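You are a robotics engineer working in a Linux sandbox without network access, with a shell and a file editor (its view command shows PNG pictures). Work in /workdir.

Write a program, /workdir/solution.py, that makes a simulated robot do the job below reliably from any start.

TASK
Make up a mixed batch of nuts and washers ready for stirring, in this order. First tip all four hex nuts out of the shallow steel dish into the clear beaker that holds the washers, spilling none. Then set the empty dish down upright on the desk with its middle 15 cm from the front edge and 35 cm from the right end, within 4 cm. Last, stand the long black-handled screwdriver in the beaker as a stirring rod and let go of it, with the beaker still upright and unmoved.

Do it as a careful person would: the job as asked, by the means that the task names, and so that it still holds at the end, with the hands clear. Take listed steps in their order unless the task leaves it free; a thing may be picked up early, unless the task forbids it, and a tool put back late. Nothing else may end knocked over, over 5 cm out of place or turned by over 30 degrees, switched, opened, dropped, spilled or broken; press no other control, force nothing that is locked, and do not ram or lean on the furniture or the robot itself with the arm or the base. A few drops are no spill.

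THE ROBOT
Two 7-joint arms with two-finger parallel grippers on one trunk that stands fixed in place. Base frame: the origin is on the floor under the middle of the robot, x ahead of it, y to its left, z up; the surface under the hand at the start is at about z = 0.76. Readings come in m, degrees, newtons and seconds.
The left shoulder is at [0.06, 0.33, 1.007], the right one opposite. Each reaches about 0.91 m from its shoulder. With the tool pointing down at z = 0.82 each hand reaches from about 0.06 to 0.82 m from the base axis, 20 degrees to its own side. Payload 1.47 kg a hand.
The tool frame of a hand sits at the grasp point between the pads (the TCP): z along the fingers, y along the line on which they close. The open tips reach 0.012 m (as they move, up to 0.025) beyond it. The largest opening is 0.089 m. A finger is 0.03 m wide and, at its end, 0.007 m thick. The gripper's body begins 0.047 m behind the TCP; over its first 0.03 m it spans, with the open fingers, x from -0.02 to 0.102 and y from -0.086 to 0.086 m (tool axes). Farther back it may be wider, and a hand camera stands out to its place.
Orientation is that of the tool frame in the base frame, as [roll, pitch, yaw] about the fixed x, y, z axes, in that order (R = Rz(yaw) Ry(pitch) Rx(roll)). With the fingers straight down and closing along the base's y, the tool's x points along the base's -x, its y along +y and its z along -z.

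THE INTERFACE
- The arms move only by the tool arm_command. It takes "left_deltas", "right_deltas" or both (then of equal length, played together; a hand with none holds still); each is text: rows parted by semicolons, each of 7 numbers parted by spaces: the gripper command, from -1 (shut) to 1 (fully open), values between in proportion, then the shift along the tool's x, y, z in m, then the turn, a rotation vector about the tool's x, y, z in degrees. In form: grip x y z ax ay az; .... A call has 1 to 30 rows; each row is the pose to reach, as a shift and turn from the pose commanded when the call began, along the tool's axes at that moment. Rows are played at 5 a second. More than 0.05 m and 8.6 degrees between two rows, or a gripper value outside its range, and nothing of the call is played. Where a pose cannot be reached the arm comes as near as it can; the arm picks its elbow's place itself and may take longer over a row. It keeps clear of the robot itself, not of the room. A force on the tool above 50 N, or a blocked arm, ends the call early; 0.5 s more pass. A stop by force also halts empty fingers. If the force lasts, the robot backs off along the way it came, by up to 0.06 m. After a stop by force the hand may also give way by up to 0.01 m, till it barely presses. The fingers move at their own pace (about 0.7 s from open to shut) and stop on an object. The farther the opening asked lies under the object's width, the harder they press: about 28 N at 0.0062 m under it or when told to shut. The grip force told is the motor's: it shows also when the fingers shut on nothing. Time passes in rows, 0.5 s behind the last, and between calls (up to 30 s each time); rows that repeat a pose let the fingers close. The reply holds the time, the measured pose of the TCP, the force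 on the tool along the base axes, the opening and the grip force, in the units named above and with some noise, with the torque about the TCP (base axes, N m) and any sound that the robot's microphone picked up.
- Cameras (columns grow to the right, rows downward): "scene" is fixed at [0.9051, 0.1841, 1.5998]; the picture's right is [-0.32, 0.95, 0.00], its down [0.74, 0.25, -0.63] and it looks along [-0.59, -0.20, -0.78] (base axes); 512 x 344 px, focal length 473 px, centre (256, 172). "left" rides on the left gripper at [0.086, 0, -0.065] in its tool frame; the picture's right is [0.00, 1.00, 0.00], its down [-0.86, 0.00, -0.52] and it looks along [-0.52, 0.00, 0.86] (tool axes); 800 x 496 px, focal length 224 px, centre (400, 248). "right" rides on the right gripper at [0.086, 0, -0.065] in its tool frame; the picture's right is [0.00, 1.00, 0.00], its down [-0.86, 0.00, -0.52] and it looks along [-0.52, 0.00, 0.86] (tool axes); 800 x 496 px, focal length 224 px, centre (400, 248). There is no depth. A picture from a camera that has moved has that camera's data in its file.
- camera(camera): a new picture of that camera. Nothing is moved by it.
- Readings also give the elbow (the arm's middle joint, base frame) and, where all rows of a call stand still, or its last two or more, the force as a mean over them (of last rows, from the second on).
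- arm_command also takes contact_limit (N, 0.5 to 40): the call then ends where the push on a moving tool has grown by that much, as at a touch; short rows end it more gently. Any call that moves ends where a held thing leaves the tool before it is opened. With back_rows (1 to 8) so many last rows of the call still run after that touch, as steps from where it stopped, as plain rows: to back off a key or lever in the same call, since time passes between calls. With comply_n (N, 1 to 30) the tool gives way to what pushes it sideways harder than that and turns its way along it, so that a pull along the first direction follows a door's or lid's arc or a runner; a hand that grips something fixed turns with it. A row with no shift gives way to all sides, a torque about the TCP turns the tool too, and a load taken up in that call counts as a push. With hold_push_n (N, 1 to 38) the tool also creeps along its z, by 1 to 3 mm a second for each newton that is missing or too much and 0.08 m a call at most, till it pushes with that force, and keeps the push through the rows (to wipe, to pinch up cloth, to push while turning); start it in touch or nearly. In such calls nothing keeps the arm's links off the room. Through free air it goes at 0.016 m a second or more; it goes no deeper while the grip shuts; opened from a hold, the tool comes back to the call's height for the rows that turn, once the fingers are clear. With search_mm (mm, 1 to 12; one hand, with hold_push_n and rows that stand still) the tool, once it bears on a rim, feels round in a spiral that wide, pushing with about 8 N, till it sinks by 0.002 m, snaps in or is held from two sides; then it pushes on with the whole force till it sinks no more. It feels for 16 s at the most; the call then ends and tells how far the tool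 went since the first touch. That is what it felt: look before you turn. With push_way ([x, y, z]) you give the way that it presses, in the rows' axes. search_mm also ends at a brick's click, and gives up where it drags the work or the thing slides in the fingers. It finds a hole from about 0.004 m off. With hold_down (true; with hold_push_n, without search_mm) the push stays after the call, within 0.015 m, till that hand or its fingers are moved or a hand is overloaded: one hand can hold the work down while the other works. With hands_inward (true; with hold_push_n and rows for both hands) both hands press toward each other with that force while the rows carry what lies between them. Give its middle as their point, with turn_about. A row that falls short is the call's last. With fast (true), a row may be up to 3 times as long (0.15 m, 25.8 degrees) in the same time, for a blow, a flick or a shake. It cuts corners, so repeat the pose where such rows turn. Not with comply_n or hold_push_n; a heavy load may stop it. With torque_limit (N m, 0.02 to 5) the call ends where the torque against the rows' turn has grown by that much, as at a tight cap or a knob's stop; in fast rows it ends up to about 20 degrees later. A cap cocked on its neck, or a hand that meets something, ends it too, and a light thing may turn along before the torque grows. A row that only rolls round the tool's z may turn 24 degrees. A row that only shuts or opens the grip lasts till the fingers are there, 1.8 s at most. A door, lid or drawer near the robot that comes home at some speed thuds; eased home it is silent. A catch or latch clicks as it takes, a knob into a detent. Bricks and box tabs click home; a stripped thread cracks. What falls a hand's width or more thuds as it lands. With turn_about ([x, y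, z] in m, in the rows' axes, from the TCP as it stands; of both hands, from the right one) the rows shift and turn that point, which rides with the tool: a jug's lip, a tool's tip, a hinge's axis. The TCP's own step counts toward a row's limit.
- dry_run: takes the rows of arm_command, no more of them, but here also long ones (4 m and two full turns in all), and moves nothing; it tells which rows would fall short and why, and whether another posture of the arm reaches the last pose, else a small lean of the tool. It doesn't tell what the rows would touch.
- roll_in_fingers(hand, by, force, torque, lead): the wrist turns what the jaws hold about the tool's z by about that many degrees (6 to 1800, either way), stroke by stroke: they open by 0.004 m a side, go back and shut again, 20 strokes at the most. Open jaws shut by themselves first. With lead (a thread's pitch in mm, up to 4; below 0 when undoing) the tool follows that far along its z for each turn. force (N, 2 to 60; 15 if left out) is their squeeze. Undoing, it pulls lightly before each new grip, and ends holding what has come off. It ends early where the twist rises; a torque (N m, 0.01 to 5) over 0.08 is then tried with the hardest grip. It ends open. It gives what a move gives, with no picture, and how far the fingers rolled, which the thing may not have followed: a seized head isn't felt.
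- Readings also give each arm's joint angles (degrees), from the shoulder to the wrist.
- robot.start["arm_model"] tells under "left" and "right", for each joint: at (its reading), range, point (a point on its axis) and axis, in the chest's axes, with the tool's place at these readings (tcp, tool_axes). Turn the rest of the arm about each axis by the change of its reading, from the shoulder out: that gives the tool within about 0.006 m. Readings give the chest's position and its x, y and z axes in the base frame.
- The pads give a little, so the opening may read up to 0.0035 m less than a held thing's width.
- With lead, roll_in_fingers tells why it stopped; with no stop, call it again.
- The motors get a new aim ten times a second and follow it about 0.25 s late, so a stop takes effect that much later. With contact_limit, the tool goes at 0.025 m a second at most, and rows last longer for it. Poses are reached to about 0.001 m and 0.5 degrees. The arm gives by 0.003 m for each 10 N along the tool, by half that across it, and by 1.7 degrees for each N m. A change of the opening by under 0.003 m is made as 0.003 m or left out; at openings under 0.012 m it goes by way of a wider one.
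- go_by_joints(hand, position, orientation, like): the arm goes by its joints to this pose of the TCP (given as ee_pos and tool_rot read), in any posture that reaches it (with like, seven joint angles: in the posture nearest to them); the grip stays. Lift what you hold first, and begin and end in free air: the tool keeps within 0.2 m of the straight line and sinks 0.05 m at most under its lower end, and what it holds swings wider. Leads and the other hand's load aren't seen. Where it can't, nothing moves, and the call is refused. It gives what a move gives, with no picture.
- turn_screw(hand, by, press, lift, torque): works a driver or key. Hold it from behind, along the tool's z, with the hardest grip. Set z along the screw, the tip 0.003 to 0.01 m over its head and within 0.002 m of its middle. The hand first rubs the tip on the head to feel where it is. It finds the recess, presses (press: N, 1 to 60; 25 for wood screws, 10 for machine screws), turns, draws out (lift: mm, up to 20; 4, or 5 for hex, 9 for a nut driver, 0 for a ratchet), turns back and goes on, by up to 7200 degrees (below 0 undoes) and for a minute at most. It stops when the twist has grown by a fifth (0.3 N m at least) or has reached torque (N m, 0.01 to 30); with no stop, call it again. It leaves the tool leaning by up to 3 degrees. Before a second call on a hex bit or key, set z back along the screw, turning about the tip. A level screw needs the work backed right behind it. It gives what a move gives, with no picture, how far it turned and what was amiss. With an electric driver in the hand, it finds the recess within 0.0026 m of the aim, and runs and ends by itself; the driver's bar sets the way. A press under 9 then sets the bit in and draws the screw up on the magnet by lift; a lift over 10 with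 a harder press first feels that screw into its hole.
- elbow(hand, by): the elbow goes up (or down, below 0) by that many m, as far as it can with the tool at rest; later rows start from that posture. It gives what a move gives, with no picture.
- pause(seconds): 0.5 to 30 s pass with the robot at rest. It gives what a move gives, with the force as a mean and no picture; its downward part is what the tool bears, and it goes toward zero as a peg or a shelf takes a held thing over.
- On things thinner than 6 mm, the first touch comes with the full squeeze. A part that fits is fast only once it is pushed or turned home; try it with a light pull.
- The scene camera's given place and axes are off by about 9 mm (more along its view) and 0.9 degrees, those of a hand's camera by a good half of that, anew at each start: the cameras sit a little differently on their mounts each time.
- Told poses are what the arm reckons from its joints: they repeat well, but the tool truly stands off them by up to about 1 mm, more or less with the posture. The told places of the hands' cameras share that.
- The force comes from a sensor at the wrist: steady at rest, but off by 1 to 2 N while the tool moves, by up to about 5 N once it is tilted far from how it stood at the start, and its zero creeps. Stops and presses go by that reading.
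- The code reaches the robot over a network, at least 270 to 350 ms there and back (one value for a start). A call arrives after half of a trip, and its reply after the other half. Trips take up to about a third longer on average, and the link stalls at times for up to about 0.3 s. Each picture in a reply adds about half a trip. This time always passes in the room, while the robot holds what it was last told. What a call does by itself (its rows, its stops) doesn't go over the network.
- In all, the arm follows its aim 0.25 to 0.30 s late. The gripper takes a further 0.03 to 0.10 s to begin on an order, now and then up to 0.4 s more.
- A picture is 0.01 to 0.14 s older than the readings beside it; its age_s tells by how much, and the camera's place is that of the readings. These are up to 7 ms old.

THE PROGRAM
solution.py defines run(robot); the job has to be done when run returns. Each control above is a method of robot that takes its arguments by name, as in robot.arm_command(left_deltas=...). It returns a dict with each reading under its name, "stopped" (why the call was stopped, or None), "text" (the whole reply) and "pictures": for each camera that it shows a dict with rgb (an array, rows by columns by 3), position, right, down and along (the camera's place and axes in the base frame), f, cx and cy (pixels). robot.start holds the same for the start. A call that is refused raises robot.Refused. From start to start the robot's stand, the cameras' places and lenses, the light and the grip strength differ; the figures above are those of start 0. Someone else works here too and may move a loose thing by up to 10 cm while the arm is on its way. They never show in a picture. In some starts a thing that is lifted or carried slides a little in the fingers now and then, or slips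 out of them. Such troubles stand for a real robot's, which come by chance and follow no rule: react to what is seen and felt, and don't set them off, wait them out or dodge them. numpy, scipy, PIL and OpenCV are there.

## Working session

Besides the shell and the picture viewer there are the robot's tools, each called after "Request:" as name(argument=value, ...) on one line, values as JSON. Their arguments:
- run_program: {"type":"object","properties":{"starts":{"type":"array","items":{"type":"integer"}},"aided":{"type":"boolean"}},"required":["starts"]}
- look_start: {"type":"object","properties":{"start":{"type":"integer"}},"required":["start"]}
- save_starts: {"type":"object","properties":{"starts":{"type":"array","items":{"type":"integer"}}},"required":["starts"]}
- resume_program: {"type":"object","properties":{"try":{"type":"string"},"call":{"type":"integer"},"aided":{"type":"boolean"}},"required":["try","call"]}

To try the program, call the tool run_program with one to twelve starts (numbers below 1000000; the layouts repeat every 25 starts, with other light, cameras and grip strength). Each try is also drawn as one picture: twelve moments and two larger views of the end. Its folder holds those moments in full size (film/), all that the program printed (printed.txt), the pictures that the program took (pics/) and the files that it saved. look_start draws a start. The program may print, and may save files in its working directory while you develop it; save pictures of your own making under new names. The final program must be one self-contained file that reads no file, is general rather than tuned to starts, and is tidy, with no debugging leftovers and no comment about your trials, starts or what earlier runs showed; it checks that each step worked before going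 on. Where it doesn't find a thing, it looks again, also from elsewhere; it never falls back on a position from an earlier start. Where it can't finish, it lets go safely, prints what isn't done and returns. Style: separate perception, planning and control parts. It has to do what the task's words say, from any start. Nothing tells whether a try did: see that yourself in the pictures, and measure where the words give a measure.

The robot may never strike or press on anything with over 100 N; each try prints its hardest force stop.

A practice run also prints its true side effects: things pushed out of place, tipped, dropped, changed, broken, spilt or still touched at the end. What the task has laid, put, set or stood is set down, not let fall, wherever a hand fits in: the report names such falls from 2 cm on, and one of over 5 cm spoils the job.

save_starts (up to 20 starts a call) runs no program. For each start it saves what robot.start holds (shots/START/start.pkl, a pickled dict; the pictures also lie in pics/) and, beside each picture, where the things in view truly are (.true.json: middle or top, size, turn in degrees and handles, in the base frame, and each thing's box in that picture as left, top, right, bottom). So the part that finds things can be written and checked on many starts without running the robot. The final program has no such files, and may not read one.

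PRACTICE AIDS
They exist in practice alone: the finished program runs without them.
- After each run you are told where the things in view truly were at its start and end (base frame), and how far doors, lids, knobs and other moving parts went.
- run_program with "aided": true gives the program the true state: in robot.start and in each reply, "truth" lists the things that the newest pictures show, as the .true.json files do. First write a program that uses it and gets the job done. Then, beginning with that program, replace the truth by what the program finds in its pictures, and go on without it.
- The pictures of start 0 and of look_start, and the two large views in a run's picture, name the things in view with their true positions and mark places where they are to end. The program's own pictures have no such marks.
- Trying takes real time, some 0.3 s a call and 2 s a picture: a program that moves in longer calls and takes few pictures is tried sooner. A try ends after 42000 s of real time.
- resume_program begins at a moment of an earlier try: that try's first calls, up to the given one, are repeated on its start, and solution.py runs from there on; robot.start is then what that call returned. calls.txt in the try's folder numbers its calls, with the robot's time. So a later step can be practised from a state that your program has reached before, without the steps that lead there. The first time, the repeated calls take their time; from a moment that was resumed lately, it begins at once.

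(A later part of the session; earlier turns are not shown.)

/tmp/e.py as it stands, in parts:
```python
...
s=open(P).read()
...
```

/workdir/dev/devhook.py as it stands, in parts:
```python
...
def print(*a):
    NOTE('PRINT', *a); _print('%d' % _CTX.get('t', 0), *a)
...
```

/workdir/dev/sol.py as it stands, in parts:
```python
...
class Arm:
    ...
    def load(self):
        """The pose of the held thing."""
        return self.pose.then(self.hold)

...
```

```bash
cd /workdir/dev && cat parts/10_view.py parts/14_fit.py parts/16_things.py; cat rep.py devhook.py
```

```text
# ======================================================================================================
# Perception
# ======================================================================================================

class View:
    """A picture of a hand's camera, with the pose of that hand."""

    def __init__(self, picture, hand, tool, gap, mount):
        self.hand, self.tool, self.gap = hand, tool, gap
        self.rgb = np.asarray(picture['rgb'], np.float32)
        self.focal = picture['f']
        self.middle = np.array([picture['cx'], picture['cy']]) - 0.5
        self.told = Pose(np.array(picture['position']),
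                         np.array([picture['right'], picture['down'], picture['along']]).T)
        smooth = cv2.GaussianBlur(self.rgb, (0, 0), 0.7)
        self.light = np.log(smooth.mean(2) + 10.0)
        self.warmth = (smooth @ np.float32([1.0, -0.5, -0.5])) / (smooth.sum(2) + 15.0)
        self.edges = edge_tensor(self.light) + edge_tensor(2.5 * self.warmth)
        self.set_mount(mount)

    def eye_for(self, mount):
        """The camera's pose, if it sits on its mount off by this shift and turn."""
        return self.told.then(Pose(mount[:3], Rotation.from_rotvec(mount[3:]).as_matrix()))

    def set_mount(self, mount):
        self.eye = self.eye_for(mount)
        self.free = np.ones(self.light.shape, np.float32)
        for corners in own_hand_parts(self.gap):
            self.hide(self.tool.point(corners))

    def hide(self, corners):
        """Leave out the part of the picture that a convex body covers."""
        pixels = np.clip(self.project(corners), -4000, 4000).astype(np.int32)
        cv2.fillConvexPoly(self.free, cv2.convexHull(pixels), 0.0)

    def project(self, points):
        seen = (points - self.eye.place).astype(np.float32) @ self.eye.axes.astype(np.float32)
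        return (seen[..., :2] * (self.focal / np.maximum(seen[..., 2:], 1e-3)) + self.middle).astype(np.float32)

    def on_desk(self, pixels, mount):
        """Where the rays of these pixels meet the desk's plane."""
        eye = self.eye_for(mount)
        rays = np.c_[(pixels - self.middle) / self.focal, np.ones(len(pixels))] @ eye.axes.T
        return eye.place + rays * ((DESK_HEIGHT - eye.place[2]) / rays[:, 2:])


def edge_tensor(image):
    """Per pixel: the doubled-angle direction of the slope (two values) and its squared size."""
    dx, dy = (cv2.Sobel(image, cv2.CV_32F, *order, scale=1 / 8) for order in ((1, 0), (0, 1)))
    return cv2.GaussianBlur(np.dstack([dx * dx - dy * dy, 2 * dx * dy, dx * dx + dy * dy]), (0, 0), 1.0)


def own_hand_parts(gap):
    """Convex bodies, in the tool frame, that enclose the fingers and the gripper's body."""
    tip = np.interp(gap, [0.03, 0.05, 0.07, FULL_GAP], [0.025, 0.023, 0.019, 0.012]) + 0.002
    inner = gap / 2 - 0.002
    parts = [np.array([[x, y, z] for x in (-0.04, 0.026) for y in (-0.09, 0.09) for z in (-0.045, -0.085)])]
    for side in (-1, 1):
        pad = [(y, z) for y in (inner, inner + 0.013) for z in (tip, tip - 0.04)]
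        link = [(inner, tip - 0.036), (inner + 0.019, tip - 0.034), (0.01, -0.05), (inner + 0.04, -0.05)]
        for outline, half_width in ((pad, 0.0165), (link, 0.018)):
            parts.append(np.array([[x, side * y, z] for y, z in outline for x in (-half_width, half_width)]))
    return parts


def pick(image, pixels):
    """The image's values at these pixels; zero outside it."""
    flat = pixels.reshape(-1, 2)
    rows = np.zeros((-(-len(flat) // 512) * 512, 2), np.float32)
    rows[:len(flat)] = flat
    values = cv2.remap(image, rows.reshape(-1, 512, 2), None, cv2.INTER_LINEAR)
    return values.reshape(len(rows), -1)[:len(flat)].reshape(pixels.shape[:-1] + image.shape[2:])


def level_grid(low, high, step, height):
    """Points of a level plane between two corners: rows along x, columns along y."""
    x, y = np.meshgrid(np.arange(low[0], high[0], step), np.arange(low[1], high[1], step), indexing='ij')
    return np.stack([x, y, np.full_like(x, height)], -1)


# ---- Matching shapes to views -----------------------------------------------------------------------

Match = namedtuple('Match', 'at score')
NO_MATCH = Match(None, -1.0)


def mean_seen(values, seen, least=0.4):
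    """The mean over the seen points (last axis); it shrinks where less than a share of them is seen."""
    return (values * seen).sum(-1) / np.maximum(seen.sum(-1), least * seen.shape[-1])


def edge_along(view, points, tangents, faint):
    """How clearly an edge runs along a curve, from -1 to 1 at each point, and which points are seen."""
    pixels = view.project(points)
    way = unit(view.project(points + 0.001 * tangents) - pixels)
    tensor = pick(view.edges, pixels)
    across = tensor[..., 0] * (way[..., 1] ** 2 - way[..., 0] ** 2) - tensor[..., 1] * 2 * way[..., 0] * way[..., 1]
    return across / (tensor[..., 2] + faint ** 2), pick(view.free, pixels) > 0.99


def woodiness(view, points, wood):
    """1 where the points show as much colour as the desk, 0 where they show grey, and which of them are seen."""
    pixels = view.project(points)
    return np.minimum(abs(pick(view.warmth, pixels)) / (0.8 * wood), 1), pick(view.free, pixels) > 0.99


def colour_step(view, outline, outward, wood):
    """How much more like wood it is just outside an outline than just inside, and which of its points are seen."""
    outside, inside = (woodiness(view, outline + shift * outward, wood)[0] for shift in (0.002, -0.002))
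    return outside - inside, pick(view.free, view.project(outline)) > 0.99


def over_views(views, judge):
    """The mean of what several views say, each counting as far as it sees the thing."""
    def score(candidates):
        verdicts = [judge(view, candidates) for view in views]
        return (sum(value * share for value, share in verdicts)
                / np.maximum(sum(share for _, share in verdicts), 0.4))
    return score


def best_near(score, start, reach, step):
    """The best candidate on a grid round the start, then on ever finer ones round that."""
    at, reach, step = (np.array(value, float) for value in (start, reach, step))
    for _ in range(4):
        offsets = [np.arange(-round(r / s), round(r / s) + 1) * s for r, s in zip(reach, step)]
        candidates = at + np.stack(np.meshgrid(*offsets), -1).reshape(-1, len(at))
        scores = score(candidates)
        at, reach, step = candidates[scores.argmax()], np.minimum(reach, 1.5 * step), step / 2
    return Match(at, float(scores.max()))


def best_of(matches):
    return max(matches, key=lambda match: match.score, default=NO_MATCH)


class DeskMap:
    """The desk from above: how much like bare wood each cell looks, taken over all views that see it."""
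    STEP = 0.003

    def __init__(self, views, wood, low, high, height=DESK_HEIGHT + 0.008):
        self.grid = level_grid(low, high, self.STEP, height)
        total, weights = 0.0, 0.0
        for view in views:
            value, seen = woodiness(view, self.grid, wood)
            glare = pick(view.light, view.project(self.grid)) > np.log(215.0)
            weight = seen * np.where(glare, 0.1, 1.0) * unit(view.eye.place - self.grid)[..., 2] ** 2
            total, weights = total + weight * value, weights + weight
        self.seen = weights > 1e-3
        self.wood = np.where(self.seen, total / np.maximum(weights, 1e-3), 1.0).astype(np.float32)

    def standing_out(self, inside, border):
        """For each cell, how much less like wood a shape there is than its border."""
        x, y = np.mgrid[-30:31, -30:31] * self.STEP
        core, rim = inside(x, y), border(x, y)
        return cv2.filter2D(self.wood, -1, np.float32(rim / rim.sum() - core / core.sum()))

    @staticmethod
    def peaks(values, count):
        """The cells of the highest local maxima."""
        rows, columns = np.nonzero((values == cv2.dilate(values, np.ones((15, 15)))) & (values > 0.1))
        return [(rows[k], columns[k]) for k in np.argsort(-values[rows, columns])[:count]]

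    def round_spots(self, radius, outside, count):
        values = self.standing_out(lambda x, y: np.hypot(x, y) < radius,
                                   lambda x, y: abs(np.hypot(x, y) - outside) < 0.005)
        return [self.grid[cell][:2] for cell in self.peaks(values, count)]

    def bars(self, length, width, count):
        """Middle and heading of long spots."""
        angles, stack = np.arange(0, 180, 10), []
        for cos, sin, _ in heading(angles):
            def within(x, y, margin):
                return (abs(x * cos + y * sin) < length / 2 + margin) & (abs(y * cos - x * sin) < width / 2 + margin)
            stack.append(self.standing_out(lambda x, y: within(x, y, 0.0),
                                           lambda x, y: within(x, y, 0.018) & ~within(x, y, 0.008)))
        stack = np.array(stack)
        return [(self.grid[cell][:2], angles[stack[:, cell[0], cell[1]].argmax()])
                for cell in self.peaks(stack.max(0), count)]


# ---- The desk ---------------------------------------------------------------------------------------

class Desk(namedtuple('Desk', 'corner inward leftward')):
    """The desk's front right corner and the directions from it along its two edges."""

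    def place(self, from_front, from_right):
        return self.corner + from_front * self.inward + from_right * self.leftward


def wood_begins(chart, axis):
    """The points at which, along that axis of the map, the colour steps up to a deep stretch of wood."""
    def mean_over(image, first, last):
        cells = np.arange(-36, 37)
        return correlate1d(np.float32(image), ((cells >= first) & (cells < last)) / (last - first), axis)
    step = mean_over(chart.wood, 0, 3) - mean_over(chart.wood, -3, 0)
    sharpest = (step > 0.15) & (step == maximum_filter1d(step, 9, axis))
    backed = (mean_over(chart.wood, 0, 36) > 0.85) & (mean_over(chart.wood, -12, 0) < 0.8)
    return chart.grid[sharpest & backed & (mean_over(chart.seen, -4, 36) > 0.99)][:, :2]


def best_line(points, angles):
    """The line with a normal at one of these headings that most points lie on: heading, offset, count."""
    best = (0.0, 0.0, 0)
    for angle in angles if len(points) else ():
        offsets = points @ heading(angle)[:2]
        close = abs(offsets[:, None] - offsets) < 0.003
        members = close[close.sum(1).argmax()]
        if members.sum() > best[2]:
            best = (angle, offsets[members].mean() - DeskMap.STEP / 2, members.sum())
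    return best


def find_desk(views, wood):
    chart = DeskMap(views, wood, (0.1, -0.9), (0.85, 0.6), DESK_HEIGHT)
    angle, front, front_count = best_line(wood_begins(chart, 0), np.arange(-25, 25, 0.25))
    _, end, end_count = best_line(wood_begins(chart, 1), [angle + 90])
    if front_count < 120 or end_count < 55:
        return None
    inward, leftward = heading(angle)[:2], heading(angle + 90)[:2]
    return Desk(front * inward + end * leftward, inward, leftward)


# ---- The dish ---------------------------------------------------------------------------------------

RING = heading(np.arange(0.0, 360.0, 7.5))
RING_WAY = np.cross(UP, RING)


def at_height(places, height):
    """Level places as points this high over the desk, each with room for a curve round it."""
    return np.c_[places[:, :2], np.full(len(places), DESK_HEIGHT + height)][:, None]


def judge_rim(view, middles, outward, tangents, wood):
    """How much the view shows a steel rim round these middles, and the share of it in sight."""
    rim = middles + DISH_RADIUS * outward
    edge, seen = edge_along(view, rim, tangents, 0.15)
    return mean_seen(edge + colour_step(view, rim, outward, wood)[0], seen) / 2, seen.mean(-1)


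def find_dish(views, wood, low, high):
    """The middle of the dish as it stands on the desk between two corners."""
    score = over_views(views, lambda view, at: judge_rim(view, at_height(at, DISH_HEIGHT), RING, RING_WAY, wood))
    spots = DeskMap(views, wood, low, high, DESK_HEIGHT + DISH_HEIGHT).round_spots(0.046, 0.06, 5)
    return best_of(best_near(score, spot, (0.012, 0.012), (0.0015, 0.0015)) for spot in spots)


def slipped(hold, slips):
    """Origins and axes, in the tool frame, of a held thing that has slid along x and z and swung about y."""
    swings = Rotation.from_rotvec(np.outer(slips[:, 2], [0, 1, 0]), degrees=True).as_matrix()
    return PAD_END + slips[:, :2] @ [[1, 0, 0], [0, 0, 1]] + swings @ (hold.place - PAD_END), swings @ hold.axes


def find_dish_slip(view, wood, hold):
    """How far the pinched dish has slid and swung from this hold."""
    def score(slips):
        middles, axes = slipped(hold, slips)
        turn = np.swapaxes(view.tool.axes @ axes, 1, 2)
        fit = judge_rim(view, view.tool.point(middles)[:, None], RING @ turn, RING_WAY @ turn, wood)[0]
        return fit - 0.003 * abs(slips[:, 2])
    return best_near(score, (0, 0.006, 0), (0.009, 0.012, 18), (0.001, 0.001, 2))


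def dish_outline(rim):
    """Points that enclose the dish with this rim."""
    return rim.point(np.vstack([(DISH_RADIUS + 0.004) * RING, (DISH_RADIUS - 0.003) * RING - 0.022 * UP]))


def has_nuts(view, rim):
    """Whether some nut-sized patch of the dish's floor shows edges in all directions, unlike the smooth steel."""
    grid = level_grid((-0.036, -0.036), (0.0361, 0.0361), 0.001, -0.011)
    pixels = view.project(rim.point(grid))
    open_floor = (np.hypot(grid[..., 0], grid[..., 1]) < 0.036) & (pick(cv2.blur(view.free, (17, 17)), pixels) > 0.99)
    edges = pick(view.edges, pixels)
    edges = cv2.blur(edges / (edges[..., 2:] + 0.08 ** 2) * open_floor[..., None], (15, 15),
                     borderType=cv2.BORDER_CONSTANT)
    undirected = edges[..., 2] - np.hypot(edges[..., 0], edges[..., 1])
    NOTE('nutness', float(undirected.max()))
    return undirected.max() > 0.27


def find_strays(earlier, views, wood, middle):
    """Places round this one where the views agree on a small grey thing that the earlier views did not."""
    def small_spots(chart):
        return chart.standing_out(lambda x, y: np.hypot(x, y) < 0.008, lambda x, y: abs(np.hypot(x, y) - 0.02) < 0.004)
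    corners = (middle - 0.2, middle + 0.2, DESK_HEIGHT + 0.005)
    before = DeskMap(earlier, wood, *corners)
    charts = [DeskMap([view], wood, *corners) for view in views]
    now = np.min([np.where(chart.seen, small_spots(chart), 1) for chart in charts], 0)
    judged = (sum(chart.seen for chart in charts) > 1) & (abs(before.grid[..., :2] - middle).max(-1) < 0.175)
    new = now * judged * (cv2.erode(before.wood, np.ones((5, 5))) > 0.6)
    NOTE('strays', [((before.grid[c][:2] - middle).round(3), round(float(new[c]), 2)) for c in before.peaks(new, 3)])
    return [before.grid[cell][:2] for cell in before.peaks(new, 12) if new[cell] > 0.3]


# ---- The beaker -------------------------------------------------------------------------------------

def judge_glass_rim(view, at):
    """How much the view shows the beaker's rim over these places, and the share of it in sight."""
    edge, seen = edge_along(view, at_height(at, BEAKER_HEIGHT) + BEAKER_RADIUS * RING, RING_WAY, 0.06)
    return mean_seen(edge, seen), seen.mean(-1)


def judge_beaker(view, at, wood):
    """The same for the whole beaker: the desk shows through the glass, and steel parts lie on its floor."""
    rim, share = judge_glass_rim(view, at)
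    floor = at_height(at, 0.005)
    clear = mean_seen(*woodiness(view, at_height(at, BEAKER_HEIGHT) + 0.029 * RING[::2], wood), 0.1)
    parts, parts_seen = woodiness(view, floor + np.vstack([0.008 * RING[::4], 0.02 * RING[::2]]), wood)
    around, around_seen = woodiness(view, floor + 0.043 * RING[::2], wood)
    patch = mean_seen(1 - parts, parts_seen) - mean_seen(1 - around, around_seen)
    return rim * np.clip(0.4 + 1.5 * patch, 0.2, 1) * np.clip(2 * clear, 0.2, 1), share


def glass_rim_near(view, place):
    """The place of the beaker's axis by its rim alone, for when its floor is hidden."""
    return best_near(lambda at: judge_glass_rim(view, at)[0], place, (0.012, 0.012), (0.0015, 0.0015))


def beaker_near(views, wood, place):
    """The place of the beaker's axis, if it is close to this one."""
    score = over_views(views, lambda view, at: judge_beaker(view, at, wood))
    return best_near(score, place, (0.015, 0.015), (0.0015, 0.0015))


def find_beaker(views, wood, low, high):
    """The place of the beaker's axis between two corners."""
    spots = DeskMap(views, wood, low, high).round_spots(0.026, 0.045, 8)
    return best_of(beaker_near(views, wood, spot) for spot in spots)


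# ---- The screwdriver --------------------------------------------------------------------------------

HANDLE_PROFILE = np.array([(0.094, 0.0078), (0.099, 0.0087), (0.106, 0.008), (0.114, 0.008), (0.13, 0.0099),
                           (0.15, 0.0116), (0.17, 0.0127), (0.18, 0.0126), (0.186, 0.0118)])
HANDLE_STATIONS = np.linspace(0.095, 0.186, 14)[:, None]
HANDLE_RADII = np.interp(HANDLE_STATIONS, *HANDLE_PROFILE.T)
SHANK_STATIONS = np.linspace(0.006, 0.084, 12)[:, None]
HANDLE_MIDDLE = 0.145


def handle_outline(view, tips, axes):
    """Points on both sides of the handle as the view sees it, and the way outward from each."""
    spine = tips[:, None] + HANDLE_STATIONS * axes[:, None]
    sideways = unit(np.cross(axes[:, None], spine - view.eye.place))
    outward = np.concatenate([sideways, -sideways], 1)
    return np.concatenate([spine, spine], 1) + np.vstack([HANDLE_RADII] * 2) * outward, outward


def driver_edges(view, tips, axes):
    """How clearly edges run along the handle and along the shank, and the share of both in sight."""
    handle, handle_seen = edge_along(view, handle_outline(view, tips, axes)[0], axes[:, None], 0.15)
    shank, shank_seen = edge_along(view, tips[:, None] + SHANK_STATIONS * axes[:, None], axes[:, None], 0.06)
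    return (mean_seen(handle, handle_seen), mean_seen(shank, shank_seen),
            (handle_seen.mean(-1) + shank_seen.mean(-1)) / 2)


def judge_driver(view, tips, axes, wood):
    """How much the view shows the screwdriver before the desk with these tips and axes, and the share in sight."""
    handle, shank, share = driver_edges(view, tips, axes)
    step = mean_seen(*colour_step(view, *handle_outline(view, tips, axes), wood))
    beyond = np.array([-0.009, -0.006, -0.003, 0.003, 0.006, 0.009])[:, None]
    colour, seen = woodiness(view, tips[:, None] + (DRIVER_LENGTH + beyond) * axes[:, None], wood)
    butt = 2 * mean_seen(colour * np.sign(beyond[:, 0]), seen, 1.0)
    return 0.25 * (handle + step) + 0.35 * shank + 0.15 * butt, share


def paleness(view, tips, axes):
    """From 0 to 1, how far the handle shows too light for a black one, and the share of it in sight."""
    outline, outward = handle_outline(view, tips, axes)
    spine = view.project(tips[:, None] + HANDLE_STATIONS * axes[:, None])
    around = view.project(outline + 0.007 * outward)
    lighter = np.median(pick(view.light, spine), -1) - np.median(pick(view.light, around), -1)
    return np.clip((lighter - 0.4) / 0.3, 0, 1), (pick(view.free, spine) > 0.99).mean(-1)


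def lying_driver(at):
    """Tips and axes of a screwdriver that lies on the desk: middle of its handle and heading of its butt."""
    axes = heading(at[:, 2]) * np.cos(np.radians(DRIVER_SLOPE)) + UP * np.sin(np.radians(DRIVER_SLOPE))
    return at_height(at, 0.0118)[:, 0] - HANDLE_MIDDLE * axes, axes


def find_driver(views, wood, low, high):
    """The middle of the lying screwdriver's handle and the heading of its butt, between two corners."""
    score = over_views(views, lambda view, at: judge_driver(view, *lying_driver(at), wood))
    pale = over_views(views, lambda view, at: paleness(view, *lying_driver(at)))
    matches = []
    for spot, angle in DeskMap(views, wood, low, high, DESK_HEIGHT + 0.012).bars(0.1, 0.02, 5):
        for butt in (angle, angle + 180):
            frame = np.c_[heading(butt), heading(butt + 90), UP]

            def placed(offsets):
                return np.r_[spot, butt] + offsets @ frame.T
            match = best_near(lambda offsets: score(placed(offsets)), (0, 0, 0), (0.016, 0.004, 8), (0.004, 0.002, 2))
            matches.append(Match(placed(match.at), match.score - 0.35 * pale(placed(match.at[None]))[0]))
    return best_of(matches)


def find_driver_slip(view, tool, hold):
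    """How far the screwdriver has slid and swung from this hold, with the holding tool at this pose."""
    def score(slips):
        tips, axes = slipped(hold, slips)
        handle, shank, _ = driver_edges(view, tool.point(tips), axes[..., 0] @ tool.axes.T)
        return (handle + shank) / 2 - 0.003 * abs(slips[:, 2])
    return best_near(score, (0, 0.004, 6), (0, 0.008, 15), (0.001, 0.001, 1))


def find_standing_driver(views, wood, beaker):
    """The screwdriver in the beaker: its tip's place, where its axis meets the rim's plane, and its tip's height."""
    def judge(view, at):
        tips, tops = at_height(beaker + at[:, :2], at[:, 4]), at_height(beaker + at[:, 2:4], BEAKER_HEIGHT)
        return judge_driver(view, tips[:, 0], unit(tops - tips)[:, 0], wood)
    score = over_views(views, judge)
    ring = heading(np.arange(0, 360, 10.0))[:, :2]
    feet = np.vstack([0.028 * ring[::2], 0.02 * ring[::3], 0.01 * ring[::6]])
    rough = np.array([[*foot, *top, height] for height, outward in ((0.008, 0.025), (0.018, 0.028), (0.028, 0.031))
                      for foot in feet for top in outward * ring])
    return best_of(best_near(score, start, [0.004] * 4 + [0], [0.002] * 5)
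                   for start in rough[np.argsort(-score(rough))[:4]])

import sys,re,glob
for d in sorted(glob.glob('/workdir/runs/%s_*'%sys.argv[1])):
    o=[];z=0
    for l in open(d+'/log.txt'):
        t=l.split()[0]; n=[float(x) for x in re.findall(r'-?\d+\.\d*',l)][1:]
        if ' pinch ' in l: z=n[4]; o.append('P%.0f'%float(t))
        elif ' sdslip' in l: o.append('S%.0f/%.0f(%.2f)'%(n[1]*1e3,n[2],n[3]))
        elif ' slip ' in l: o.append('%.0f'%((n[1]-z)*1e3)+('/%.0f°'%n[2] if abs(n[2])>5 else '')+('?' if n[3]<.38 else ''))
        elif 'HEARD' in l: o.append('STOP@%s z=%s'%(t,l.split()[-1]))
        elif 'PRINT' in l and 'slipped out' not in l: o.append('<%s>'%l.split('PRINT')[1].strip()[:60])
        elif ' touch' in l: o.append('T%.0f'%(n[0]*1e3))
        elif ' down' in l: o.append('D')
        elif ' end [' in l: o.append('E%.2f/%.2f(%d)'%(n[2],n[-1],n[-2]*1e3))
    print(d.split('start')[-1],*o)

# ---------------- development hooks ----------------
import pickle as _pk, inspect as _ins
np.set_printoptions(precision=4, suppress=True, linewidth=200)
_LOG, _TXT, _CTX, _Q = [], [], {}, []
def _fmt(a):
    if isinstance(a, Match): return '%s %.2f' % (a.at, a.score)
    return '%.4f' % a if isinstance(a, float) else str(a)
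def NOTE(*a):
    _TXT.append('%5.1f ' % _CTX.get('t', 0) + ' '.join(_fmt(x) for x in a))
_print = print
def print(*a):
    NOTE('PRINT', *a); _print('%d' % _CTX.get('t', 0), *a)
_look, _play, _run = Arm.look, Arm.play, run
def _truth(r):
    for t in r.get('truth') or []:
        if t['name'] in ('fuse dish', 'lab beaker', 'flat screwdriver'): _CTX[t['name']] = t
class _Rob:
    def __init__(s, r): s._r = r
    def __getattr__(s, k): return getattr(s._r, k)
    def camera(s, **k):
        r = s._r.camera(**k); _CTX['cam'] = r; _truth(r); return r
    def dry_run(s, **k):
        r = s._r.dry_run(**k)
        if 'fall short' in r['text']: NOTE('DRY', r['text'][:150])
        return r
def _look2(self):
    v = _look(self); r = _CTX['cam']; st = _ins.stack()
    tag = '/'.join(f.function for f in st[1:3])
    job = _CTX['job']
    _LOG.append(dict(tag=tag, hand=self.hand, tool=tuple(v.tool), gap=v.gap, mount=self.mount, wood=job.wood, truth=r.get('truth'), t=_CTX.get('t', 0),
                     places=dict(job.places), arms={a.hand: (tuple(a.pose), a.gap, tuple(a.hold) if a.held else None) for a in (job.left, job.right)},
                     pic={k: x for k, x in r['pictures'][self.hand].items() if k != 'rgb'}))
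    NOTE('look', len(_LOG) - 1, self.hand, tag)
    return v
def _play2(self, poses, **o):
    try: return _play(self, poses, **o)
    finally:
        r = self.reading; _CTX['t'] = r['time']; _truth(r)
        _Q.append('%5.1f %s %s %s %s e%s' % (r['time'], self.hand[0], '/'.join(f.function for f in _ins.stack()[2:4]), np.round(r[self.hand + '_joint angles']).astype(int), self.pose.place.round(2), np.round(r[self.hand + '_elbow'], 2)))
        n = 'fuse dish' if self.held == 'dish' else 'flat screwdriver'
        if self.held and any(t['name'] == n for t in r.get('truth') or []):
            NOTE('HOLD', self.hand, _ins.stack()[3].function, (self.pose.inverse().point(np.array(_CTX[n]['centre'])) * 1000).round(1))
        if r.get('heard') or (r['stopped'] and 'as much as' not in r['stopped']): NOTE('HEARD/STOP', r.get('heard'), r['stopped'], self.pose.place)
Arm.look, Arm.play = _look2, _play2
_init = Job.__init__
def _init2(self, robot): _init(self, robot); _CTX['job'] = self
Job.__init__ = _init2
def run(robot):
    try: _run(_Rob(robot))
    finally:
        _pk.dump(_LOG, open('log2.pkl', 'wb')); open('log.txt', 'w').write('\n'.join(_TXT) + '\n'); open('q.txt', 'w').write('\n'.join(_Q) + '\n')
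```

```bash
cd /workdir && ls runs | tail -5; ls runs/024; for d in runs/024/*/; do echo $d; grep -E "touch|sdslip|end|Setback" $d/log.txt | cut -c1-170 | tail -22; done
```

```text
023_start2021
024_start55
024_start56
024_start57
024_start58
runs/024/*/ls: cannot access 'runs/024': No such file or directory
grep: runs/024/*//log.txt: No such file or directory
```

```bash
cd /workdir && for d in runs/024_*; do echo $d; grep -E " touch |sdslip| end |PRINT" $d/log.txt | cut -c1-150 | tail -16; done; grep -n "look_at_driver" dev/final_v2.py; sed -n '/def aim_driver/,/^def run/p' dev/final_v2.py
```

```text
runs/024_start55
144.2 sdslip [ 0.     -0.0004  1.25  ] 0.49
149.7 sdslip [0.     0.0005 1.125 ] 0.35
154.5 touch 0.0113 10.6285
159.3 sdslip [ 0.     -0.0006 22.5   ] 0.33
164.8 touch -0.0023 -29.3715
164.8 DRY left hand would fall short: row 1, 2 (row 1: joint 7 at its end (1 is at the shoulder); short by 0.034 m and 47.0 degrees; another posture o
170.0 sdslip [ 0.      0.0011 -1.125 ] 0.25
175.1 touch 0.0091 -64.3715
177.0 sdslip [0.     0.0005 1.75  ] 0.30
182.7 touch 0.0145 -64.3715
194.3 end [ 0.5893 -0.0273] 0.02 [-0.0023 -0.0188 -0.0235  0.0132  0.018 ] 0.30
194.3 PRINT Setback: the screwdriver is not to be seen in the beaker.
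217.3 end [ 0.5866 -0.0337] 0.03 [-0.0326  0.0183 -0.0195 -0.0137  0.018 ] 0.29
315.1 PRINT Setback: the desk or a thing on it was not found.
382.9 PRINT Setback: the desk or a thing on it was not found.
391.3 PRINT Giving up: too many setbacks. Not done: stand the screwdriver in the beaker.
runs/024_start56
150.4 sdslip [0.     0.0006 1.375 ] 0.60
155.9 sdslip [0.     0.0003 2.375 ] 0.44
162.1 touch -0.0000 18.8912
167.2 sdslip [ 0.      0.0001 21.875 ] 0.30
172.9 touch -0.0031 -21.1088
172.9 DRY left hand would fall short: row 1, 2 (row 1: joint 7 at its end (1 is at the shoulder); short by 0.031 m and 41.0 degrees; another posture o
178.3 sdslip [ 0.      0.0005 -0.25  ] 0.39
182.8 touch 0.0328 -56.1088
186.6 sdslip [0.     0.0009 0.25  ] 0.41
192.1 touch 0.0072 -21.1088
205.1 end [0.5783 0.097 ] 0.12 [-0.001  -0.0163 -0.0204 -0.0098  0.008 ] 0.25
205.1 PRINT Setback: the screwdriver is not to be seen in the beaker.
225.3 end [0.5719 0.0933] 0.12 [-0.0295  0.      0.0036 -0.0211  0.008 ] 0.27
312.5 PRINT Setback: the desk or a thing on it was not found.
378.6 PRINT Setback: the desk or a thing on it was not found.
387.0 PRINT Giving up: too many setbacks. Not done: stand the screwdriver in the beaker.
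runs/024_start57
148.0 sdslip [ 0.     -0.0004  1.375 ] 0.33
153.8 touch 0.0003 14.1577
158.6 sdslip [ 0.      0.0033 20.25  ] 0.34
163.7 touch -0.0036 -25.8423
172.2 sdslip [ 0.     -0.0013  1.875 ] 0.54
176.3 touch 0.0386 49.1577
187.5 sdslip [0.     0.0004 1.75  ] 0.39
192.3 touch 0.0097 -60.8423
194.2 sdslip [0.     0.0005 1.375 ] 0.42
199.3 touch 0.0098 -60.8423
210.6 end [0.5847 0.0192] 0.02 [-0.0227  0.02   -0.0235  0.0108  0.008 ] 0.32
210.6 PRINT Setback: the screwdriver is not to be seen in the beaker.
233.1 end [0.5873 0.0209] 0.02 [-0.0215  0.001  -0.0058 -0.0219  0.008 ] 0.29
327.0 PRINT Setback: the desk or a thing on it was not found.
392.0 PRINT Setback: the desk or a thing on it was not found.
400.3 PRINT Giving up: too many setbacks. Not done: stand the screwdriver in the beaker.
runs/024_start58
184.7 sdslip [0.    0.002 1.5  ] 0.59
191.9 sdslip [ 0.     -0.0005  0.875 ] 0.50
197.4 sdslip [ 0.     -0.0006  1.75  ] 0.35
203.3 touch 0.0001 11.6986
208.2 sdslip [ 0.      0.0045 20.25  ] 0.34
213.7 touch -0.0054 -28.3014
220.9 sdslip [ 0.     -0.0001  2.25  ] 0.60
227.5 touch 0.0053 46.6986
240.3 sdslip [0. 0. 4.] 0.37
245.5 touch 0.0058 -63.3014
247.4 sdslip [ 0.     -0.0003  4.75  ] 0.32
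253.1 touch 0.0057 -63.3014
265.0 end [0.5369 0.0114] 0.02 [-0.0271 -0.0071 -0.0277  0.0065  0.028 ] 0.34
265.0 PRINT Setback: the screwdriver is not to be seen in the beaker.
290.2 end [0.5386 0.0153] 0.04 [-0.0259 -0.014  -0.0329 -0.0059  0.028 ] 0.36
298.7 PRINT Not as asked: the beaker does not seem to stand where it stood.
1205:        if self.look_at_driver()[1] > 0.0035:
1208:    def look_at_driver(self):
1251:            if not self.spot('beaker', [self.look_at_driver()[0]]):
1270:        self.look_at_driver()
    def aim_driver(self):
        """Bring the screwdriver's tip over the beaker, and see that the beaker is there; return the way it leans."""
        arm = self.left
        for _ in range(4):
            beaker = self.places['beaker']
            for angle in standing_headings(beaker):
                stages = driver_stages(beaker, angle)
                if arm.reaches([holding(frame, arm.hold) for frame in stages]):
                    break
            else:
                raise Unfinished('the beaker is out of reach')
            arm.carry(driver_route(arm.load, stages[0], arm.hold, beaker), Arm.CARRY)
            if not self.spot('beaker', [self.look_at_driver()[0]]):
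                break
            if apart(self.places['beaker'], beaker) < 0.008:
                self.places['beaker'] = beaker
                return angle
            self.right.travel(watch_pose(self.places['beaker']), slack=0.1)
            self.spot('beaker', [self.right.look()])
        raise Setback('the screwdriver could not be brought over the beaker')

    def stand_driver(self):
        arm = self.left
        arm.rest()
        self.look_for_spill([*self.watch_beaker(), self.locate('screwdriver', arm)])
        self.pick_driver()
        self.spot('beaker', [self.right.look()])
        angle = self.aim_driver()
        beaker = self.places['beaker']
        *way_in, floor = driver_stages(beaker, angle)
        arm.carry(way_in, (0.01, 3.0))
        self.look_at_driver()
        if not arm.feel_toward(holding(floor, arm.hold), 1.5):
            raise Setback("the screwdriver did not touch the beaker's floor")
        arm.carry([leaning_driver(beaker, angle, arm.load.place[2] - DESK_HEIGHT)], (0.005, 1.0))
        arm.release(0.035)
        self.robot.pause(seconds=1.0)
        arm.set_gap(0.07)
        arm.move([arm.pose.advanced(-0.08)], (0.01, 3.0))
        views = [arm.look(), self.right.look()]
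        arm.move([arm.pose.shifted(0.08 * UP)], Arm.FREE, slack=0.1)
        self.check_standing(views)

    def check_standing(self, views):
        """See that the beaker is upright at its place, with the screwdriver standing in it."""
        beaker = beaker_near(views, self.wood, self.places['beaker'])
        standing = find_standing_driver(views, self.wood, beaker.at)
        if standing.score < 0.35:
            raise Setback('the screwdriver is not to be seen in the beaker')
        if beaker.score < 0.35 or apart(beaker.at, self.places['beaker']) > 0.01:
            self.faults.add('the beaker does not seem to stand where it stood')


def run(robot):
```

```bash
cd /workdir && python3 - <<'E'
import glob,re,numpy as np
rows=[]
for d in sorted(glob.glob('runs/*_start*')):
    try: L=open(d+'/log.txt').read().split('\n')
    except: continue
    tag=None;seq=[]
    for l in L:
        if ' look ' in l: tag=l.split()[-1]
        if ' sdslip' in l:
            n=[float(x) for x in re.findall(r'-?\d+\.\d*',l)][1:]
            if len(n)>=4: seq.append((tag,n[1],n[2],n[3]))
    if seq: rows.append((d,seq))
print(len(rows))
for d,seq in rows:
    if any(abs(s[2])>4 or abs(s[1])>0.003 or s[3]<0.3 for s in seq) and '024_' not in d:
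        print(d[5:],' '.join('%s:%.0f/%.0f(%.2f)'%((s[0] or '').split('/')[-1][:4],s[1]*1e3,s[2],s[3]) for s in seq))
T=[]
for d in sorted(glob.glob('runs/*_start*')):
    try: L=open(d+'/log.txt').read().split('\n')
    except: continue
    for l in L:
        if re.match(r' *[\d.]+ touch ',l) and '024_' not in d:
            n=[float(x) for x in re.findall(r'-?\d+\.\d*',l)][1:]
            T.append((round(n[0]*1e3,1),d[5:]))
print(len(T),sorted(t[0] for t in T)); print(sorted(T)[-8:])
E
```

```text
71
010_start100 pick:-1/2(0.61) aim_:-0/5(0.56) stan:-1/6(0.33)
010_start104 pick:-0/2(0.60) aim_:2/4(0.51) stan:0/5(0.33)
011_start27 pick:-0/1(0.51) aim_:1/5(0.61) stan:0/5(0.37)
011_start31 pick:-1/2(0.58) pick:-3/2(0.55) aim_:-1/1(0.53) stan:-1/2(0.35)
012_start34 pick:-1/1(0.63) pick:-2/1(0.58) aim_:-1/2(0.47) stan:-1/-0(0.29)
012_start35 pick:0/-0(0.64) aim_:-1/0(0.54) pick:0/-1(0.60) aim_:-0/7(0.55) stan:1/7(0.42)
013_start37 pick:-1/2(0.63) aim_:-0/5(0.61) stan:2/3(0.44)
014_start200 pick:-0/2(0.62) aim_:1/2(0.55) stan:2/4(0.34)
014_start202 pick:-2/2(0.58) aim_:-0/5(0.50) stan:2/4(0.34)
014_start210 pick:-0/6(0.59) aim_:1/3(0.57) stan:2/6(0.38)
015_start300 pick:-1/2(0.62) aim_:5/7(0.49) stan:4/8(0.36)
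015_start303 pick:1/0(0.59) aim_:3/4(0.42) stan:2/5(0.34)
015_start305 pick:-2/2(0.60) aim_:-0/5(0.47) stan:1/5(0.35)
015_start308 pick:-1/1(0.60) aim_:1/4(0.51) stan:1/4(0.39)
018_start42 pick:-0/1(0.58) aim_:-1/1(0.47) stan:-1/1(0.28)
018_start43 pick:-2/1(0.61) pick:-3/1(0.41) aim_:-1/1(0.54) stan:-2/1(0.35)
018_start46 pick:-2/1(0.64) aim_:2/5(0.48) stan:2/6(0.34)
019_start54 pick:-4/4(0.43) aim_:1/1(0.48) pick:-4/3(0.45) aim_:0/2(0.47) stan:2/-1(0.31)
76 [-0.4, -0.3, 0.5, 1.0, 1.1, 1.3, 1.5, 1.5, 1.6, 1.6, 1.8, 2.1, 2.2, 2.5, 2.7, 3.2, 3.2, 3.3, 3.4, 3.7, 3.7, 3.7, 3.7, 4.0, 4.0, 4.1, 4.2, 4.3, 4.3, 4.4, 4.5, 4.8, 4.9, 5.2, 5.2, 5.3, 5.5, 5.6, 5.6, 5.6, 5.9, 6.0, 6.1, 6.1, 6.2, 6.2, 6.5, 6.6, 6.7, 6.7, 7.1, 8.1, 8.5, 9.0, 9.2, 9.3, 11.0, 11.9, 12.8, 13.1, 13.4, 13.7, 13.9, 14.9, 15.1, 15.2, 15.8, 16.4, 17.4, 18.9, 19.8, 20.0, 20.3, 21.1, 21.1, 25.8]
[(17.4, '009_start9'), (18.9, '015_start306'), (19.8, '015_start303'), (20.0, '010_start101'), (20.3, '015_start304'), (21.1, '008_start20'), (21.1, '009_start24'), (25.8, '011_start25')]
```

```bash
cd /workdir && for s in 55 57; do echo $s; grep -E "touch_floor|stand_driver|let_driver|aim_driver" runs/024_start$s/q.txt | head -24 | cut -c1-150; grep DRY runs/024_start$s/log.txt | cut -c1-220; done; python3 - <<'E'
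import pickle,glob
p=glob.glob('/workdir/shots/*/start.pkl')[0]
s=pickle.load(open(p,'rb'))
print([j['range'] for j in s['arm_model']['left']['joints']] if 'joints' in s['arm_model']['left'] else s['arm_model']['left'])
E
```

```text
55
125.1 l pick_driver/stand_driver [ 24  25  -5 105   2  50  35] [0.59 0.14 0.84] e[0.22 0.26 1.25]
130.6 l pick_driver/stand_driver [ 24  31  -4 106   3  43  34] [0.59 0.14 0.79] e[0.24 0.26 1.23]
131.8 l pick_driver/stand_driver [ 24  31  -4 106   3  43  34] [0.59 0.14 0.79] e[0.24 0.26 1.23]
133.9 l pick_driver/stand_driver [ 23  31  -4 107   3  42  34] [0.59 0.14 0.78] e[0.24 0.26 1.23]
135.2 l pick_driver/stand_driver [ 23  31  -4 107   3  42  34] [0.59 0.14 0.79] e[0.24 0.26 1.23]
137.2 l pick_driver/stand_driver [ 24  28  -4 106   3  45  34] [0.59 0.14 0.81] e[0.23 0.26 1.24]
144.2 l carry/aim_driver [ 52  14 -10 108 -84  45 112] [ 0.61 -0.01  1.04] e[0.14 0.24 1.28]
148.0 l carry/stand_driver [ 52  19  -9 112 -89  45 124] [ 0.6  -0.01  0.96] e[0.16 0.22 1.27]
149.7 l carry/touch_floor [ 52  19  -9 112 -88  45 122] [ 0.6  -0.01  0.96] e[0.16 0.22 1.27]
154.5 l touch_floor/_tf2 [ 54  22 -11 112 -90  44 126] [ 0.6  -0.01  0.93] e[0.16 0.21 1.26]
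159.3 l carry/touch_floor [  34   16    0  110 -162   10  165] [ 0.59 -0.03  0.96] e[0.17 0.26 1.27]
164.8 l touch_floor/_tf2 [  52   28  -29   97 -127  -15  136] [ 0.6  -0.03  0.92] e[0.19 0.21 1.25]
170.0 l carry/touch_floor [  36   39  -23   73 -121  -51  106] [ 0.58 -0.05  0.96] e[0.25 0.22 1.2 ]
175.1 l touch_floor/_tf2 [  33   40  -18   77 -121  -46  102] [ 0.58 -0.05  0.93] e[0.26 0.22 1.2 ]
177.0 l carry/touch_floor [  34   39  -20   74 -122  -50  105] [ 0.58 -0.05  0.96] e[0.25 0.22 1.2 ]
182.7 l touch_floor/_tf2 [ 18  34  -2 103 -86 -40  55] [ 0.58 -0.05  0.93] e[0.26 0.27 1.22]
184.3 l carry/let_driver_lean [ 17  36  -1 102 -82 -41  51] [ 0.59 -0.05  0.93] e[0.26 0.27 1.22]
185.6 l release/let_driver_lean [ 17  36  -1 102 -82 -41  51] [ 0.59 -0.05  0.93] e[0.26 0.27 1.21]
189.0 l let_driver_lean/stand_driver [ 17  36  -1 102 -82 -41  51] [ 0.59 -0.05  0.93] e[0.26 0.27 1.21]
191.7 l let_driver_lean/stand_driver [ 13  24  -3 113 -88 -46  53] [0.56 0.01 0.97] e[0.22 0.3  1.25]
194.3 l let_driver_lean/stand_driver [  15   19   -5  102 -102  -48   75] [0.56 0.01 1.05] e[0.2  0.3  1.27]
164.8 DRY left hand would fall short: row 1, 2 (row 1: joint 7 at its end (1 is at the shoulder); short by 0.034 m and 47.0 degrees; another posture of the arm 
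57
124.0 l pick_driver/stand_driver [ 21  22  -6 110   3  48  30] [0.58 0.19 0.85] e[0.21 0.28 1.26]
129.2 l pick_driver/stand_driver [ 20  28  -6 111   4  42  29] [0.58 0.19 0.79] e[0.23 0.27 1.24]
130.4 l pick_driver/stand_driver [ 20  28  -6 111   4  42  29] [0.58 0.19 0.79] e[0.23 0.27 1.24]
132.4 l pick_driver/stand_driver [ 20  28  -6 111   4  41  29] [0.58 0.19 0.78] e[0.24 0.27 1.24]
133.9 l pick_driver/stand_driver [ 20  28  -6 111   4  41  29] [0.58 0.19 0.79] e[0.24 0.27 1.24]
135.7 l pick_driver/stand_driver [ 21  26  -6 111   4  44  30] [0.58 0.19 0.81] e[0.22 0.27 1.25]
142.7 l carry/aim_driver [ 44   9  -4 114 -86  48 114] [0.61 0.04 1.04] e[0.13 0.26 1.29]
146.4 l carry/stand_driver [ 44  14  -4 118 -91  47 125] [0.6  0.03 0.96] e[0.15 0.25 1.28]
148.0 l carry/touch_floor [ 45  15  -3 117 -90  48 124] [0.6  0.03 0.96] e[0.15 0.24 1.28]
153.8 l touch_floor/_tf2 [ 45  19  -4 117 -94  47 130] [0.6  0.03 0.92] e[0.17 0.23 1.27]
158.6 l carry/touch_floor [  28   12    2  115 -161   11  163] [0.59 0.01 0.96] e[0.16 0.28 1.28]
163.7 l touch_floor/_tf2 [  36   19  -13  109 -124   -6  126] [0.59 0.01 0.93] e[0.18 0.26 1.27]
172.2 l carry/touch_floor [ 56  26 -16  92 -41  69 108] [0.59 0.05 0.96] e[0.17 0.19 1.25]
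176.3 l touch_floor/_tf2 [ 59  29 -17  94 -47  69 115] [0.59 0.05 0.94] e[0.17 0.18 1.24]
187.5 l carry/touch_floor [ 45  36 -41 111 -69 -61  52] [0.58 0.   0.96] e[0.23 0.21 1.22]
192.3 l touch_floor/_tf2 [ 45  39 -40 113 -63 -63  47] [0.58 0.   0.93] e[0.24 0.2  1.21]
194.2 l carry/touch_floor [ 45  35 -41 112 -68 -61  51] [0.58 0.   0.96] e[0.23 0.21 1.22]
199.3 l touch_floor/_tf2 [ 44  39 -39 113 -64 -63  46] [0.58 0.   0.93] e[0.24 0.21 1.21]
201.0 l carry/let_driver_lean [ 44  39 -39 109 -68 -58  52] [ 0.59 -0.01  0.93] e[0.24 0.2  1.21]
202.2 l release/let_driver_lean [ 44  39 -39 109 -68 -58  52] [ 0.59 -0.01  0.93] e[0.24 0.2  1.21]
205.6 l let_driver_lean/stand_driver [ 44  39 -39 109 -68 -58  52] [ 0.59 -0.01  0.93] e[0.24 0.2  1.21]
208.1 l let_driver_lean/stand_driver [ 44  27 -44 120 -77 -60  51] [0.55 0.05 0.97] e[0.21 0.24 1.25]
210.6 l let_driver_lean/stand_driver [ 48  19 -48 112 -90 -58  68] [0.55 0.05 1.05] e[0.18 0.26 1.27]
{'at': [49.9, -16.79, -13.18, 95.08, -3.86, 101.3, -143.51], 'range': [[-175.0, 175.0], [-116.0, 118.0], [-175.0, 175.0], [-3.0, 181.0], [-175.0, 175.0], [-95.0, 178.0], [-175.0, 175.0]], 'point': [[0.06, 0.33, 0.0], [0.06, 0.33, 0.0], [0.0055, 0.3948, 0.2805], [0.0462, 0.365, 0.2953], [0.3071, 0.1784, 0.4381], [0.3071, 0.1784, 0.4381], [0.3681, 0.1332, 0.341]], 'axis': [[0.0, 0.0, -1.0], [0.7649, 0.6441, 0.0], [0.1861, -0.221, -0.9574], [0.6041, 0.7942, -0.0659], [-0.7883, 0.5834, -0.1955], [0.5949, 0.8038, 0.0], [0.0004, -0.0004, 1.0]], 'slides': [False, False, False, False, False, False, False], 'tcp': [0.3681, 0.1333, 0.1912], 'tool_axes': [[-1.0, 0.0003, 0.0004], [0.0003, 1.0, 0.0004], [-0.0004, 0.0004, -1.0]]}
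```

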